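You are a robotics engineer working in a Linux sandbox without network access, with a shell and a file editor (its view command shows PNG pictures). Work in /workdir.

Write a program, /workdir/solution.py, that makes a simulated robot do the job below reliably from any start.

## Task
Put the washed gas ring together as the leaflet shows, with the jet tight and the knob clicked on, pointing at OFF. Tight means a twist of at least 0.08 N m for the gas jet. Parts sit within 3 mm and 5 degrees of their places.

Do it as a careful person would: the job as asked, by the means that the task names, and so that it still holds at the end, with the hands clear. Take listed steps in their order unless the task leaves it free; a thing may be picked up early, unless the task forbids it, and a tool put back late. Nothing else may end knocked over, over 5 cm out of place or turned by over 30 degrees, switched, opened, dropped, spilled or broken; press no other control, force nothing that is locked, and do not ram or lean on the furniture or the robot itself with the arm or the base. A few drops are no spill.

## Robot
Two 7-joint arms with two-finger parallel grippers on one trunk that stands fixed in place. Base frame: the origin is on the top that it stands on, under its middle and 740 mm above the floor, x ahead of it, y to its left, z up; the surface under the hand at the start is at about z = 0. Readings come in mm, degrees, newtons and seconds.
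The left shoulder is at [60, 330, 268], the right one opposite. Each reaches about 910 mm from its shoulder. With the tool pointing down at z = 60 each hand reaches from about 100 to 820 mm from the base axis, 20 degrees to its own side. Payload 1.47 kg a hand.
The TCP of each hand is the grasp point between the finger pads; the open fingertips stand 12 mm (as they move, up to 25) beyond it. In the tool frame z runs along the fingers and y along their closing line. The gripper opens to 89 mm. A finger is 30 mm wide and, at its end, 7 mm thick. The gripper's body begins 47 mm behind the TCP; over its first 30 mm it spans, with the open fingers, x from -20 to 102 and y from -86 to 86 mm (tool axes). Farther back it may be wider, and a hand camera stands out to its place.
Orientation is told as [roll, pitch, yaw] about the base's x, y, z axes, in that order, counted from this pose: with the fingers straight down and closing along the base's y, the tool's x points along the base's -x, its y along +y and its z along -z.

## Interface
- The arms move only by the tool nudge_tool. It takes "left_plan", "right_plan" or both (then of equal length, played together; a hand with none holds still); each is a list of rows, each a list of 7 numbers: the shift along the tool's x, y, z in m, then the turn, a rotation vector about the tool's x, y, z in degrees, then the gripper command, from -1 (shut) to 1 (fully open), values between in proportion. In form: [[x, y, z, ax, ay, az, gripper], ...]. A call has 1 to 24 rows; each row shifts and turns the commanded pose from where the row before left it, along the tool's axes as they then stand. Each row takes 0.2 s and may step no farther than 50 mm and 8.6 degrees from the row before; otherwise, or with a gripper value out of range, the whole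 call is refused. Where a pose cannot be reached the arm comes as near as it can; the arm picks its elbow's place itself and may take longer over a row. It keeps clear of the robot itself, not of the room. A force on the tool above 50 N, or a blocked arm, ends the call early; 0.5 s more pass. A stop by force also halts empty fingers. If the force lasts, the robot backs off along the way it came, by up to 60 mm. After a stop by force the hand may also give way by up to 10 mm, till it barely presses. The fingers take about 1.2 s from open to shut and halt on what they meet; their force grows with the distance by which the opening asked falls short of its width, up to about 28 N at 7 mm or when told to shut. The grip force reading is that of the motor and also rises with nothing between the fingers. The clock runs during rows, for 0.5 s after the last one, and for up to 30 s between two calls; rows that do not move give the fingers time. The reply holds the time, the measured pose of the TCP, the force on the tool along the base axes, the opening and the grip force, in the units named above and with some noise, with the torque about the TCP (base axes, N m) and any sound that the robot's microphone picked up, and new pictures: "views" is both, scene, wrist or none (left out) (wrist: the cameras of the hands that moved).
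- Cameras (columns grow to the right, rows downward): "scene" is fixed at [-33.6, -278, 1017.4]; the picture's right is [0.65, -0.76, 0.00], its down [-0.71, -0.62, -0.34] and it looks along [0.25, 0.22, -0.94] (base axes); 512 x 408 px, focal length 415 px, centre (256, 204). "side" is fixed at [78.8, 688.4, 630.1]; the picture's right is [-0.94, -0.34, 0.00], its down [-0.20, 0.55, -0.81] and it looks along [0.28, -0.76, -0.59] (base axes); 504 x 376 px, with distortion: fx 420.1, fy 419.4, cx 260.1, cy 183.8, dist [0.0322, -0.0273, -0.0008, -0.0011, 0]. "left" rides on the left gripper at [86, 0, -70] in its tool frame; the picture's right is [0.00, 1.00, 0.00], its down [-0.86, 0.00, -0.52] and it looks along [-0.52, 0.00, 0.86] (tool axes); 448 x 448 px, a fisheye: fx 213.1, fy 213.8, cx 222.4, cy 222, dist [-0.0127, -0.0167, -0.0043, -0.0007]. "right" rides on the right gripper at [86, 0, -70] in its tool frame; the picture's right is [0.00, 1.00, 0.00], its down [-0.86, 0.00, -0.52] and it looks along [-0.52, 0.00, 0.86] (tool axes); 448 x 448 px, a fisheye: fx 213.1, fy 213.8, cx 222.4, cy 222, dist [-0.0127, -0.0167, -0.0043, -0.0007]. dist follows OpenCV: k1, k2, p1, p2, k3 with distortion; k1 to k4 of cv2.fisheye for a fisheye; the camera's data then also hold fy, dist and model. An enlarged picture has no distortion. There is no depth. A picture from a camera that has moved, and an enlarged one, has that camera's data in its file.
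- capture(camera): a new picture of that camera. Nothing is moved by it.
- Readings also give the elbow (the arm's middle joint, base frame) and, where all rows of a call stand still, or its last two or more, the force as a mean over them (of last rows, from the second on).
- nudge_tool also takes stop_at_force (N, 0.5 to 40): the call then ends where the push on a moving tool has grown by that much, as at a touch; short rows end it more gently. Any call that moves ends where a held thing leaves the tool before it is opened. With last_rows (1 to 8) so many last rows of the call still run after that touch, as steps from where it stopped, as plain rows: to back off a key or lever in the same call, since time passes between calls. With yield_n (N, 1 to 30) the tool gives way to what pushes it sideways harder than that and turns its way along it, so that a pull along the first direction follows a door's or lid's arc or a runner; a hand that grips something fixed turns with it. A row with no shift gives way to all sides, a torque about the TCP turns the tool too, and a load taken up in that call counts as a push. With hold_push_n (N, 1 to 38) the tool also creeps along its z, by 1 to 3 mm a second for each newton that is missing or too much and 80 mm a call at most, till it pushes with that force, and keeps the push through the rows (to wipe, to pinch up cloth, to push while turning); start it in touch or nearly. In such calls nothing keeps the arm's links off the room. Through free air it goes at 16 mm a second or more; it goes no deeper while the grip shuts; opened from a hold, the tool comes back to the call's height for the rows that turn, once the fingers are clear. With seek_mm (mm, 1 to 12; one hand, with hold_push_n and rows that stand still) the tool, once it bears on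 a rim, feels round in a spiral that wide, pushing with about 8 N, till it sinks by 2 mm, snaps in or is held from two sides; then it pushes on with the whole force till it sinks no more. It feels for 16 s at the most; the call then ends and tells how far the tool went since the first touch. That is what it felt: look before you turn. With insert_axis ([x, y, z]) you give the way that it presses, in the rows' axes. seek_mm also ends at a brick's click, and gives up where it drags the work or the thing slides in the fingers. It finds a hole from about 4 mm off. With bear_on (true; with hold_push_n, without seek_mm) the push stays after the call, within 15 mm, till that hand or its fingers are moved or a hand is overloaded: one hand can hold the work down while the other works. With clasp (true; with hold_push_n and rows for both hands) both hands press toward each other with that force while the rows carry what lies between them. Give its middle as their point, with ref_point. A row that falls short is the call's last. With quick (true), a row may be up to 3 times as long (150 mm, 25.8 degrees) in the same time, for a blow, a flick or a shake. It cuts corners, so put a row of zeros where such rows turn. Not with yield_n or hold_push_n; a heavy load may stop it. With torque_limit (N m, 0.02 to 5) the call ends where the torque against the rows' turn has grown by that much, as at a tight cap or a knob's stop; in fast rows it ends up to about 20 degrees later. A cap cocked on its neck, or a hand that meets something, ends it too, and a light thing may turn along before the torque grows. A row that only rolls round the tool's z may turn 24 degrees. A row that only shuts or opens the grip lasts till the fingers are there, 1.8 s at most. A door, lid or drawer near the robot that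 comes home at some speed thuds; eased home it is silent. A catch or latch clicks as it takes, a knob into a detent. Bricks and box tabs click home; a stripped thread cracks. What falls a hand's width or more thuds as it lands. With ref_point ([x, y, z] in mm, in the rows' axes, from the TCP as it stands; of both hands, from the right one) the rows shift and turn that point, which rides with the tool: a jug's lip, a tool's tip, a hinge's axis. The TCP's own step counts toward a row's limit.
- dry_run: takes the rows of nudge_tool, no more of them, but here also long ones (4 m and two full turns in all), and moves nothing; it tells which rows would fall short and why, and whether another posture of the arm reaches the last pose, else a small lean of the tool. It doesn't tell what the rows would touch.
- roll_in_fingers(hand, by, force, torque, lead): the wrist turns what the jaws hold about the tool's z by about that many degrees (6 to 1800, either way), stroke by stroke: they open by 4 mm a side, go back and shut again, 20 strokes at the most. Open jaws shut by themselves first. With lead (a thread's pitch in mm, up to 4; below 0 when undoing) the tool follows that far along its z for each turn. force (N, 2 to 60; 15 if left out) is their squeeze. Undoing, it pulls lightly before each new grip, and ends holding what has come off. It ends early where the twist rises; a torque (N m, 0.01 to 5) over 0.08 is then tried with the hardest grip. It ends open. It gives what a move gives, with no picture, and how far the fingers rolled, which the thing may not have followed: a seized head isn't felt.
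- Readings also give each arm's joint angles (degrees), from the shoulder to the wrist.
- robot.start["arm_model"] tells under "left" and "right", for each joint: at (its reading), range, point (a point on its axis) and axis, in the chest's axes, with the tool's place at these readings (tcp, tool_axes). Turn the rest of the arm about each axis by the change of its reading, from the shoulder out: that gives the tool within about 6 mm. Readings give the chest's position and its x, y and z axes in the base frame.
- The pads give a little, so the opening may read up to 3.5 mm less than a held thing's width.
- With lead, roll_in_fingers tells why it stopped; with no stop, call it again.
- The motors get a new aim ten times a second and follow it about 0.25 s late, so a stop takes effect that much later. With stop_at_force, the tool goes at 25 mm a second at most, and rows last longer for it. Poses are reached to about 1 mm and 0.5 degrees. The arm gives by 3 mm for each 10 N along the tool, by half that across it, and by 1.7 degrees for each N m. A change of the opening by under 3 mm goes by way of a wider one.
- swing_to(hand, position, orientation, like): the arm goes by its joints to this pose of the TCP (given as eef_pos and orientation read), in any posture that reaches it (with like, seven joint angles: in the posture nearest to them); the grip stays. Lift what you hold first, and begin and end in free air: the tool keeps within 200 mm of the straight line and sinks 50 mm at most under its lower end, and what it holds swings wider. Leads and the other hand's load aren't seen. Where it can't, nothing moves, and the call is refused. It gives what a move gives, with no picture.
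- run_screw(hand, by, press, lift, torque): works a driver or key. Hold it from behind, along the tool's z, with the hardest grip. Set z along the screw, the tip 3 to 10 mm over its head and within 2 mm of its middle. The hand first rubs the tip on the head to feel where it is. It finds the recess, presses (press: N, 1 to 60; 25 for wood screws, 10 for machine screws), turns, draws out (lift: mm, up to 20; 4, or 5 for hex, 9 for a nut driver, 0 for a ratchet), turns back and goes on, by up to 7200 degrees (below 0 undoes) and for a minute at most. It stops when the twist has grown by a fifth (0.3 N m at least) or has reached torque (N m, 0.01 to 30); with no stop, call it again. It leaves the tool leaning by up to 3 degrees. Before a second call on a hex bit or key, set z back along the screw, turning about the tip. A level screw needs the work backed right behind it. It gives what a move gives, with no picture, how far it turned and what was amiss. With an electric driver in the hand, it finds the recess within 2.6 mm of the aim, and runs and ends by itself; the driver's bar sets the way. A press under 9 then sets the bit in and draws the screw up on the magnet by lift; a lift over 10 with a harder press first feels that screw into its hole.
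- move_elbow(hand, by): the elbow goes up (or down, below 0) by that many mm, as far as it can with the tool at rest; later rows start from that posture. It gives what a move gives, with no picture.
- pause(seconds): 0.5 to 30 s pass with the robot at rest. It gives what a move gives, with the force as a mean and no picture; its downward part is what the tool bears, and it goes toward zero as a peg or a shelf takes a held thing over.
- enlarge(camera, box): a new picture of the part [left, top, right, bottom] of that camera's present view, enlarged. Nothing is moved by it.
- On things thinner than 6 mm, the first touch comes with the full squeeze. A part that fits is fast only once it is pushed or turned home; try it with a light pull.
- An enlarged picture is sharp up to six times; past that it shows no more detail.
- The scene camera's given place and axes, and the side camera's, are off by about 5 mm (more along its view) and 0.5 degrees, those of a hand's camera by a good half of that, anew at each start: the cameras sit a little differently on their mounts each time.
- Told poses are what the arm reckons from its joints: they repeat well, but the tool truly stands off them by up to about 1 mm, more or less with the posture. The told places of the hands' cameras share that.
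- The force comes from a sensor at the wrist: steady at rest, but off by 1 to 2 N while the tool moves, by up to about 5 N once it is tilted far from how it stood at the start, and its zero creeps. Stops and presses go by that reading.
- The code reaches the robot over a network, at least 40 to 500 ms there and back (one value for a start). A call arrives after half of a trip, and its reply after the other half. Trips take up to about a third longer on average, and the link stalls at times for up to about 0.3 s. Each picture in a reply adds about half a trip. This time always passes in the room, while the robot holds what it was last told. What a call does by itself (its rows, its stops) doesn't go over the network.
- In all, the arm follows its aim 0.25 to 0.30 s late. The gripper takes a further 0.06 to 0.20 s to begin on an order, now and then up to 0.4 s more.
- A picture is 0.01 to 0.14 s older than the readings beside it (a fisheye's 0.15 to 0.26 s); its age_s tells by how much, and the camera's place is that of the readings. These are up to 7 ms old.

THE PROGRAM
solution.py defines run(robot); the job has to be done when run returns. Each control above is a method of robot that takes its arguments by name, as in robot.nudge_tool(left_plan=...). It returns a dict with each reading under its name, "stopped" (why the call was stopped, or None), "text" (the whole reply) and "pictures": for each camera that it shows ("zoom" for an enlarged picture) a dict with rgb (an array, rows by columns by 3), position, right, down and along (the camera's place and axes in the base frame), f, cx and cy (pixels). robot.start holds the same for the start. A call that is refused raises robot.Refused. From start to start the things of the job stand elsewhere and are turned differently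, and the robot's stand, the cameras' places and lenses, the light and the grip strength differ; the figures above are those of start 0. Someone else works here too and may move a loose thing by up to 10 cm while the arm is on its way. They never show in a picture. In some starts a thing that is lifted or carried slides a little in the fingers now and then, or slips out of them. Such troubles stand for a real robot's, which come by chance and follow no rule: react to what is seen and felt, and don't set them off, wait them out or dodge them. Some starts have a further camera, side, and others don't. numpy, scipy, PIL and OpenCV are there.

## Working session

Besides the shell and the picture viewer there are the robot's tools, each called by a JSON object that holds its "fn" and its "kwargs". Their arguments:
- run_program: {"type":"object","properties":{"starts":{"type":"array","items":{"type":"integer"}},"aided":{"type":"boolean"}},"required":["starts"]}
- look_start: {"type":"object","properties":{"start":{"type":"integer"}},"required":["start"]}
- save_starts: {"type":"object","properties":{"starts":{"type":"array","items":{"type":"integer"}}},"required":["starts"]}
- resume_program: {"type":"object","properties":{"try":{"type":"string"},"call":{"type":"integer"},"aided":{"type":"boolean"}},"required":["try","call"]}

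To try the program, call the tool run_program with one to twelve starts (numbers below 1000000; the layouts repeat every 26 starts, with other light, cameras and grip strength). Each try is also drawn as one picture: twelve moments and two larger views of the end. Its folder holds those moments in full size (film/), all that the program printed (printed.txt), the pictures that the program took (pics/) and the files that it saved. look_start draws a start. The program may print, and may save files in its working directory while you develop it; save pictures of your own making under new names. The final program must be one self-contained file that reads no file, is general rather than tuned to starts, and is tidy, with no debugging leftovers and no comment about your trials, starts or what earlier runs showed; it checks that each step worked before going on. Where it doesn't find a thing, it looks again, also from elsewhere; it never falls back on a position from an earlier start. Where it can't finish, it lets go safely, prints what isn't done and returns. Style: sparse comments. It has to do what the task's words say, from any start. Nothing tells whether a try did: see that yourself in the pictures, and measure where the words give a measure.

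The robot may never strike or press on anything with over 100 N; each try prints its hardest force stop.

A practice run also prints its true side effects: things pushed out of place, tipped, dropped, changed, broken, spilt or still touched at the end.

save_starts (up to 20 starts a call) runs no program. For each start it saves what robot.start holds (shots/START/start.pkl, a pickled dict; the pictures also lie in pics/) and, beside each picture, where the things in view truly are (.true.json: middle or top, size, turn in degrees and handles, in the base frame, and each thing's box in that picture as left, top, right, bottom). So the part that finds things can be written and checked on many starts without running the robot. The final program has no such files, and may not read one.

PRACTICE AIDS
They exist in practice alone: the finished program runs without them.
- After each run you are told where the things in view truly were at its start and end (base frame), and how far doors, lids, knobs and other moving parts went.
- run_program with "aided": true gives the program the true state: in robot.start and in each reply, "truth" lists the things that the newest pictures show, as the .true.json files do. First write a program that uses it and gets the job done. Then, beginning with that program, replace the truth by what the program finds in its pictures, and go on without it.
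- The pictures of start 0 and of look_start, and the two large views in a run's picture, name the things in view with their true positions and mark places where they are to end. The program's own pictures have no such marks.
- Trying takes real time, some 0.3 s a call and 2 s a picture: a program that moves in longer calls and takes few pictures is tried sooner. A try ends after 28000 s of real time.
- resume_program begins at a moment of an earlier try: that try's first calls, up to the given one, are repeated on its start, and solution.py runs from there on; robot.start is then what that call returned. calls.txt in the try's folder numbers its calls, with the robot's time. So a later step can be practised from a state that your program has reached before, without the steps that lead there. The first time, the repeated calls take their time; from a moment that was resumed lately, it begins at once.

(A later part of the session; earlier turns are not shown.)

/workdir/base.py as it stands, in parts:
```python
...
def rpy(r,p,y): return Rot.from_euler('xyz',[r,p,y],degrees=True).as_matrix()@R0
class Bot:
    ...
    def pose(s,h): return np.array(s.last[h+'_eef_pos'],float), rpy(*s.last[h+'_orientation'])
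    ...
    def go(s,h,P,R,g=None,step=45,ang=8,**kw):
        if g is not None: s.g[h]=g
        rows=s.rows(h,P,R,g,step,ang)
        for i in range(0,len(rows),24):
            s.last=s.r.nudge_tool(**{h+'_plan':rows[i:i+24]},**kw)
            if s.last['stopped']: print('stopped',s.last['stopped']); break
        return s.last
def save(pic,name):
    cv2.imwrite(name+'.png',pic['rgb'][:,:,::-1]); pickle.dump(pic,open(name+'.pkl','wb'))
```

{"fn": "run_program", "kwargs": {"starts": [0]}}

```text
start 0: the program ran to its end; ended at 11 s after 14 calls; force stops 0; side effects: none; picture: runs/003_start0/film.png
truly, at the start (base frame, mm): spill dish middle [453.0, 150.0, 10.0], turned -88.0 degrees; mixing tube middle [257.0, 91.0, 15.0], turned -151.0 degrees; burner head middle [466.0, -260.0, 12.0], turned -86.0 degrees; flame ring middle [267.0, 232.0, 6.0], turned -88.0 degrees; ring cover middle [316.0, -265.0, 7.0], turned -90.0 degrees; inner crown middle [229.0, -367.0, 8.0], turned 1.0 degrees; flame cap middle [123.0, -212.0, 8.0], turned 114.0 degrees; pot support middle [296.0, -389.0, 47.0], turned -85.0 degrees; pot support middle [342.0, -385.0, 47.0], turned -85.0 degrees; pot support middle [387.0, -381.0, 47.0], turned -85.0 degrees; pot support middle [433.0, -377.0, 47.0], turned -85.0 degrees; gas jet middle [215.0, 7.0, 10.0], turned -77.0 degrees; gas knob middle [103.0, 8.0, 13.0], turned 134.0 degrees; gas ring body middle [402.0, -75.0, 38.0], turned -90.0 degrees; leaflet middle [640.0, -92.0, 133.0], turned -90.0 degrees; blue draining holder middle [365.0, -387.0, 16.0], turned -85.0 degrees
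truly, at the end (base frame, mm): spill dish middle [453.0, 150.0, 10.0], turned -88.0 degrees; mixing tube middle [257.0, 91.0, 15.0], turned -151.0 degrees; burner head middle [466.0, -260.0, 12.0], turned -86.0 degrees; flame ring middle [267.0, 232.0, 6.0], turned -88.0 degrees; ring cover middle [316.0, -265.0, 7.0], turned -90.0 degrees; inner crown middle [229.0, -367.0, 8.0], turned 1.0 degrees; flame cap middle [123.0, -212.0, 8.0], turned 114.0 degrees; pot support middle [296.0, -389.0, 47.0], turned -85.0 degrees; pot support middle [342.0, -385.0, 47.0], turned -85.0 degrees; pot support middle [387.0, -381.0, 47.0], turned -85.0 degrees; pot support middle [433.0, -377.0, 47.0], turned -85.0 degrees; gas jet middle [215.0, 7.0, 10.0], turned -77.0 degrees; gas knob middle [103.0, 8.0, 13.0], turned 134.0 degrees; gas ring body middle [402.0, -75.0, 38.0], turned -90.0 degrees; leaflet middle [640.0, -92.0, 133.0], turned -90.0 degrees; foil-wrapped potato middle [343.0, 354.0, 24.0], turned 12.0 degrees
asp_force: 0.0
left_joint angles: [36.7, -53.9, -23.9, 137.1, -19.2, 94.0, -159.2]
left_elbow: [-93.9, 472.1, 480.0]
right_eef_pos: [479.8, -91.4, 299.7]
right_orientation: [-0.1, -19.8, 0.1]
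right_contact_force: [0.0, -0.2, 0.2]
right_wrist_torque: [0.04, -0.02, 0.02]
right_grip_width: 88.8
right_grasp_force: 0.0
right_joint angles: [85.0, -17.1, -45.8, 122.0, -29.4, 57.3, -128.0]
right_elbow: [93.0, -384.0, 559.0]
right joints allow a turn about the tool's z of: [310.0, -70.0]
chest position: [-0.1, 0.1, 268.0]
chest axes: [[1.0, 0.0001, 0.0], [-0.0001, 1.0, 0.0], [0.0, 0.0, 1.0]]
{'stopped': None, 't': 4.3, 'left_eef_pos': [300.7, 349.7, 329.8], 'left_orientation': [0.0, 0.0, 0.1], 'left_contact_force': [0.0, -0.2, 0.1], 'left_wrist_torque': [0.02, -0.01, -0.01], 'left_grip_width': 88.8, 'left_grasp_force': 0.0, 'left_joint angles': [36.7, -53.9, -23.9, 137.1, -19.2, 94.0, -159.2], 'left_elbow': [-93.9, 472.1, 480.0], 'right_eef_pos': [479.8, -91.4, 299.7], 'right_orientation': [-0.1, -19.8, 0.1], 'right_contact_force': [0.0, -0.2, 0.2], 'right_wrist_torque': [0.04, -0.02, 0.02], 'right_grip_width': 88.8, 'right_grasp_force': 0.0, 'right_joint angles': [85.0, -17.1, -45.8, 122.0, -29.4, 57.3, -128.0], 'right_elbow': [93.0, -384.0, 559.0], "right joints allow a turn about the tool's z of": [310.0, -70.0], 'chest position': [-0.1, 0.1, 268.0], 'chest axes': [[1.0, 0.0001, 0.0], [-0.0001, 1.0, 0.0], [0.0, 0.0, 1.0]]}
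0.49 times; it has an f, cx and cy of its own
{'position': array([374.4, -91.4, 335.7]), 'right': array([-1.2e-03,  1.0e+00, -4.0e-04]), 'down': array([0.6292, 0.0011, 0.7773]), 'along': array([ 7.773e-01,  6.000e-04, -6.292e-01]), 'f': 104.5, 'cx': 223.8, 'cy': 223.8, 'age_s': 0.212} (448, 448, 3)
t: 10.4
left_eef_pos: [300.8, 349.6, 329.8]
left_orientation: [0.0, -0.1, 0.1]
left_contact_force: [0.0, 0.0, -0.2]
left_wrist_torque: [0.0, 0.0, 0.0]
left_grip_width: 88.8
left_grasp_force: 0.0
left_joint angles: [36.7, -53.9, -23.9, 137.1, -19.2, 94.0, -159.2]
left_elbow: [-93.9, 472.1, 480.0]
right_eef_pos: [420.3, -75.0, 200.6]
right_orientation: [0.1, 24.7, 0.2]
right_contact_force: [0.7, 0.1, -0.6]
right_wrist_torque: [-0.02, 0.14, 0.0]
right_grip_width: 88.8
right_grasp_force: 0.1
right_joint angles: [78.5, 22.7, -57.7, 102.7, 26.7, 90.3, -167.2]
right_elbow: [131.0, -203.0, 528.0]
right joints allow a turn about the tool's z of: [360.0, -10.0]
chest position: [-0.1, 0.1, 268.0]
chest axes: [[1.0, 0.0, 0.0], [0.0, 1.0, 0.0], [0.0, 0.0, 1.0]]
```

```bash
cd /workdir; ls runs/003_start0 runs/003_start0/pics; cat runs/003_start0/calls.txt; python3 -c "
from PIL import Image
import glob
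fs=sorted(glob.glob('runs/003_start0/pics/*zoom*.png'));print(fs)
im=Image.new('RGB',(448*3,448*3))
for i,f in enumerate(fs[1:10]):
    im.paste(Image.open(f).rotate(180),((2-i//3)*448,(2-i%3)*448))
im.save('m.png')"
```

```text
runs/003_start0:
calls.txt
film
film.png
pics
printed.txt
solution.py

runs/003_start0/pics:
000_left.json
000_left.png
000_right.json
000_right.png
000_scene.json
000_scene.png
000_side.json
000_side.png
002_right.json
002_right.png
003_zoom.json
003_zoom.png
004_zoom.json
004_zoom.png
006_zoom.json
006_zoom.png
007_zoom.json
007_zoom.png
008_zoom.json
008_zoom.png
009_zoom.json
009_zoom.png
010_zoom.json
010_zoom.png
011_zoom.json
011_zoom.png
012_zoom.json
012_zoom.png
013_zoom.json
013_zoom.png
014_right.json
014_right.png
016_zoom.json
016_zoom.png
1 2.7 s nudge_tool
2 4.3 s nudge_tool
3 4.7 s enlarge
4 5.1 s enlarge
5 5.5 s enlarge
6 5.9 s enlarge
7 6.3 s enlarge
8 6.7 s enlarge
9 7.0 s enlarge
10 7.5 s enlarge
11 7.8 s enlarge
12 8.2 s enlarge
13 10.4 s nudge_tool
14 10.8 s enlarge
['runs/003_start0/pics/003_zoom.png', 'runs/003_start0/pics/004_zoom.png', 'runs/003_start0/pics/006_zoom.png', 'runs/003_start0/pics/007_zoom.png', 'runs/003_start0/pics/008_zoom.png', 'runs/003_start0/pics/009_zoom.png', 'runs/003_start0/pics/010_zoom.png', 'runs/003_start0/pics/011_zoom.png', 'runs/003_start0/pics/012_zoom.png', 'runs/003_start0/pics/013_zoom.png', 'runs/003_start0/pics/016_zoom.png']
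```

View /workdir/m.png

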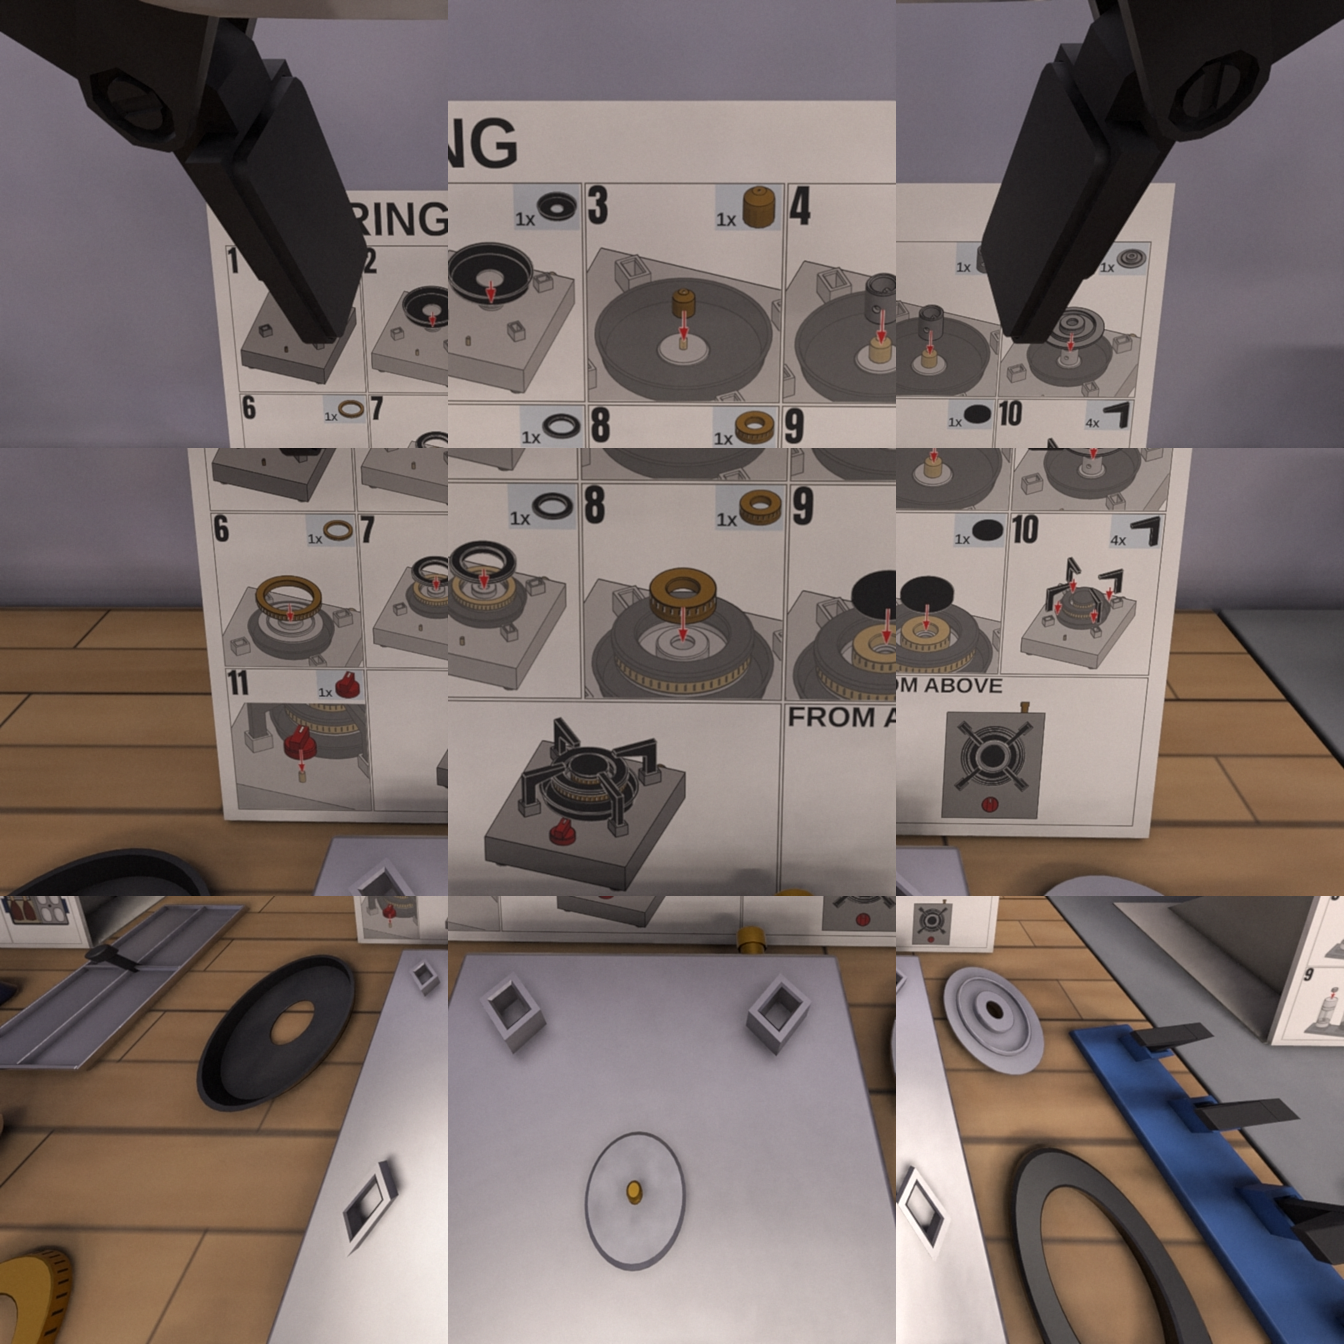

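```bash
cd /workdir; for f in runs/003_start0/pics/*zoom.json; do cat $f; echo; done
cat >> base.py <<'EOF'
def project(pic,P):
    d=np.atleast_2d(P)-pic['position']
    x,y,z=d@pic['right'],d@pic['down'],d@pic['along']
    if pic.get('model')=='fisheye':
        r=np.hypot(x,y)+1e-9; th=np.arctan2(r,z); k=pic['dist']
        td=th*(1+k[0]*th**2+k[1]*th**4+k[2]*th**6+k[3]*th**8)
        return np.c_[pic['cx']+pic['f']*td*x/r,pic['cy']+pic['fy']*td*y/r]
    return np.c_[pic['cx']+pic['f']*x/z,pic['cy']+pic.get('fy',pic['f'])*y/z]
def zoom_at(b,h,P,rad,name=None):
    cam=dict(b.r.start['pictures'][h]); p,R=b.pose(h)
    cam['position']=p+R@[86,0,-70]; cam['right']=R@[0,1,0]; cam['down']=R@[-.856,0,-.517]; cam['along']=R@[-.517,0,.856]
    u,v=project(cam,np.array(P,float))[0]; d=np.linalg.norm(cam['position']-P); w=max(213*rad/d,20)
    r=b.r.enlarge(camera=h,box=[int(max(0,u-w)),int(max(0,v-w)),int(min(448,u+w)),int(min(448,v+w))])
    if name: save(r['pictures']['zoom'],name)
    return r['pictures']['zoom']
def aim(b,h,P,dist,pitch,yaw=0):
    R=rpy(0,pitch,yaw); along=R@[-.517,0,.856]
    b.go(h,np.array(P)-dist*along-R@[86,0,-70],R)
EOF
cat base.py > solution.py; cat >> solution.py <<'EOF'
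def run(robot):
    b=Bot(robot)
    b.go('left',[300,350,330],rpy(0,0,0))
    # leaflet: plane from (545,0) to (735,265)
    def L(u,v): return np.array([545+190*v, -92+210-420*u, 265*v])
    for j,v in enumerate((0.72,0.45,0.17)):
        for i,u in enumerate((0.12,0.31,0.5,0.69,0.88)):
            if i in (0,2,4):
                aim(b,'right',L(min(u+.05,.88),v),200,-15)
            zoom_at(b,'right',L(u,v),50,f'L{j}{i}')
    b.go('right',[400,-150,250],rpy(0,0,0))
    T={'head':([466,-260,12],60),'cover':([316,-265,7],60),'crown':([229,-367,8],32),'cap':([123,-212,8],35),'sup':([296,-389,47],55),'sup2':([365,-385,40],110),'stud':([425,-75,60],40),'spin':([318,-75,60],45),'sock':([360,-135,60],30),'body':([402,-75,60],150)}
    for n,(P,rad) in T.items():
        for k,(pit,yaw) in enumerate(((30,0),(-10,0) if P[0]>290 else (0,-90) if P[1]>-300 else (10,0))):
            aim(b,'right',P,200 if rad<100 else 300,pit,yaw)
            zoom_at(b,'right',P,rad,f'{n}{k}')
        b.go('right',b.pose('right')[0]+[0,0,50],rpy(0,0,0))
    b.go('right',[400,-350,300],rpy(0,0,0))
    T={'dish':([453,150,10],80),'tube':([257,91,15],25),'ring':([267,232,6],60),'jet':([215,7,10],15),'knob':([103,8,13],25)}
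    for n,(P,rad) in T.items():
        for k,(pit,yaw) in enumerate(((30,0),(-10,0) if P[0]>290 else (0,-90))):
            aim(b,'left',P,180,pit,yaw)
            zoom_at(b,'left',P,rad,f'{n}{k}')
        b.go('left',b.pose('left')[0]+[0,0,50],rpy(0,0,0))
EOF
```

```text
{"position": [374.4, -91.4, 335.7], "right": [-0.0012, 1.0, -0.0004], "down": [0.6292, 0.0011, 0.7773], "along": [0.7773, 0.0006, -0.6292], "f": 104.5, "cx": 223.8, "cy": 223.8, "age_s": 0.212}
{"position": [374.4, -91.6, 335.6], "right": [-0.0014, 1.0, -0.0003], "down": [0.6291, 0.0011, 0.7773], "along": [0.7773, 0.0009, -0.6291], "f": 231.7, "cx": 496.6, "cy": 496.6, "age_s": 0.201}
{"position": [374.4, -91.6, 335.6], "right": [-0.0013, 1.0, -0.0003], "down": [0.6292, 0.001, 0.7772], "along": [0.7772, 0.0009, -0.6292], "f": 594.3, "cx": 568.4, "cy": 327.8, "age_s": 0.224}
{"position": [374.4, -91.6, 335.6], "right": [-0.0013, 1.0, -0.0003], "down": [0.6292, 0.001, 0.7772], "along": [0.7772, 0.0008, -0.6292], "f": 523.8, "cx": 553.5, "cy": 0.4, "age_s": 0.213}
{"position": [374.4, -91.6, 335.6], "right": [-0.0013, 1.0, -0.0004], "down": [0.6292, 0.0011, 0.7772], "along": [0.7772, 0.0008, -0.6292], "f": 502.5, "cx": 214.2, "cy": 624.2, "age_s": 0.225}
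{"position": [374.4, -91.6, 335.6], "right": [-0.0013, 1.0, -0.0004], "down": [0.6292, 0.0011, 0.7772], "along": [0.7772, 0.0008, -0.6292], "f": 801.3, "cx": 212.6, "cy": 336.4, "age_s": 0.204}
{"position": [374.4, -91.6, 335.6], "right": [-0.0013, 1.0, -0.0004], "down": [0.6292, 0.0011, 0.7772], "along": [0.7772, 0.0008, -0.6292], "f": 743.5, "cx": 212.7, "cy": -28.2, "age_s": 0.227}
{"position": [374.4, -91.6, 335.6], "right": [-0.0013, 1.0, -0.0004], "down": [0.6292, 0.0011, 0.7772], "along": [0.7772, 0.0008, -0.6292], "f": 234.9, "cx": -55.8, "cy": 503.4, "age_s": 0.226}
{"position": [374.4, -91.6, 335.6], "right": [-0.0013, 1.0, -0.0004], "down": [0.6292, 0.0011, 0.7772], "along": [0.7772, 0.0008, -0.6292], "f": 573.0, "cx": -131.1, "cy": 326.2, "age_s": 0.205}
{"position": [374.4, -91.6, 335.6], "right": [-0.0013, 1.0, -0.0004], "down": [0.6292, 0.0011, 0.7772], "along": [0.7772, 0.0008, -0.6292], "f": 501.4, "cx": -114.1, "cy": 4.5, "age_s": 0.217}
{"position": [371.4, -75.0, 299.8], "right": [-0.0027, 1.0, 0.0002], "down": [0.994, 0.0027, 0.11], "along": [0.11, 0.0005, -0.994], "f": 283.1, "cx": 219.8, "cy": 218.8, "age_s": 0.218}
```

{"fn": "run_program", "kwargs": {"starts": [0]}}

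```text
start 0: the program ran to its end; ended at 139 s after 102 calls; force stops 0; side effects: none; picture: runs/004_start0/film.png
truly, at the start (base frame, mm): spill dish middle [453.0, 150.0, 10.0], turned -88.0 degrees; mixing tube middle [257.0, 91.0, 15.0], turned -151.0 degrees; burner head middle [466.0, -260.0, 12.0], turned -86.0 degrees; flame ring middle [267.0, 232.0, 6.0], turned -88.0 degrees; ring cover middle [316.0, -265.0, 7.0], turned -90.0 degrees; inner crown middle [229.0, -367.0, 8.0], turned 1.0 degrees; flame cap middle [123.0, -212.0, 8.0], turned 114.0 degrees; pot support middle [296.0, -389.0, 47.0], turned -85.0 degrees; pot support middle [342.0, -385.0, 47.0], turned -85.0 degrees; pot support middle [387.0, -381.0, 47.0], turned -85.0 degrees; pot support middle [433.0, -377.0, 47.0], turned -85.0 degrees; gas jet middle [215.0, 7.0, 10.0], turned -77.0 degrees; gas knob middle [103.0, 8.0, 13.0], turned 134.0 degrees; gas ring body middle [402.0, -75.0, 38.0], turned -90.0 degrees; leaflet middle [640.0, -92.0, 133.0], turned -90.0 degrees; blue draining holder middle [365.0, -387.0, 16.0], turned -85.0 degrees
truly, at the end (base frame, mm): spill dish middle [453.0, 150.0, 10.0], turned -88.0 degrees; mixing tube middle [257.0, 91.0, 15.0], turned -151.0 degrees; burner head middle [466.0, -260.0, 12.0], turned -86.0 degrees; flame ring middle [267.0, 232.0, 6.0], turned -88.0 degrees; ring cover middle [316.0, -265.0, 7.0], turned -90.0 degrees; inner crown middle [229.0, -367.0, 8.0], turned 1.0 degrees; flame cap middle [123.0, -212.0, 8.0], turned 114.0 degrees; pot support middle [296.0, -389.0, 47.0], turned -85.0 degrees; pot support middle [342.0, -385.0, 47.0], turned -85.0 degrees; pot support middle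 [387.0, -381.0, 47.0], turned -85.0 degrees; pot support middle [433.0, -377.0, 47.0], turned -85.0 degrees; gas jet middle [215.0, 7.0, 10.0], turned -77.0 degrees; gas knob middle [103.0, 8.0, 13.0], turned 134.0 degrees; blue draining holder middle [365.0, -387.0, 16.0], turned -85.0 degrees; gas ring body middle [402.0, -75.0, 38.0], turned -90.0 degrees; mill collar middle [313.0, -517.0, 10.0], turned -90.0 degrees
```

```bash
cd /workdir; cat > mont.py <<'EOF'
import sys,os
from PIL import Image, ImageDraw
def mont(fs,out,cols=3,rot=0,sz=448):
    rows=(len(fs)+cols-1)//cols
    im=Image.new('RGB',(sz*cols,sz*rows))
    for i,f in enumerate(fs):
        a=Image.open(f).convert('RGB').rotate(rot); k=sz/max(a.size); a=a.resize((int(a.size[0]*k),int(a.size[1]*k)),Image.LANCZOS)
        ImageDraw.Draw(a).text((3,3),'/'.join(f.split('/')[-3:])[-45:],fill=(0,255,0))
        im.paste(a,((i%cols)*sz,(i//cols)*sz))
    im.save(out)
if __name__=='__main__':
    mont(sys.argv[5:],sys.argv[1],int(sys.argv[2]),int(sys.argv[3]),int(sys.argv[4]))
EOF
R=runs/004_start0; ls $R; python3 mont.py m.png 4 180 448 $R/L0?.png $R/L1?.png $R/L20.png $R/L22.png; python3 mont.py m1.png 4 180 448 $R/{head,cover,crown,cap,sup,sup2}?.png;  python3 mont.py m2.png 4 180 448 $R/{stud,spin,sock,body}?.png $R/L2[34].png;python3 mont.py m3.png 4 180 448 $R/{dish,tube,ring,jet,knob}?.png
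```

```text
L00.pkl
L00.png
L01.pkl
L01.png
L02.pkl
L02.png
L03.pkl
L03.png
L04.pkl
L04.png
L10.pkl
L10.png
L11.pkl
L11.png
L12.pkl
L12.png
L13.pkl
L13.png
L14.pkl
L14.png
L20.pkl
L20.png
L21.pkl
L21.png
L22.pkl
L22.png
L23.pkl
L23.png
L24.pkl
L24.png
body0.pkl
body0.png
body1.pkl
body1.png
calls.txt
cap0.pkl
cap0.png
cap1.pkl
cap1.png
cover0.pkl
cover0.png
cover1.pkl
cover1.png
crown0.pkl
crown0.png
crown1.pkl
crown1.png
dish0.pkl
dish0.png
dish1.pkl
dish1.png
film
film.png
head0.pkl
head0.png
head1.pkl
head1.png
jet0.pkl
jet0.png
jet1.pkl
jet1.png
knob0.pkl
knob0.png
knob1.pkl
knob1.png
pics
printed.txt
ring0.pkl
ring0.png
ring1.pkl
ring1.png
sock0.pkl
sock0.png
sock1.pkl
sock1.png
solution.py
spin0.pkl
spin0.png
spin1.pkl
spin1.png
stud0.pkl
stud0.png
stud1.pkl
stud1.png
sup0.pkl
sup0.png
sup1.pkl
sup1.png
sup20.pkl
sup20.png
sup21.pkl
sup21.png
tube0.pkl
tube0.png
tube1.pkl
tube1.png
```

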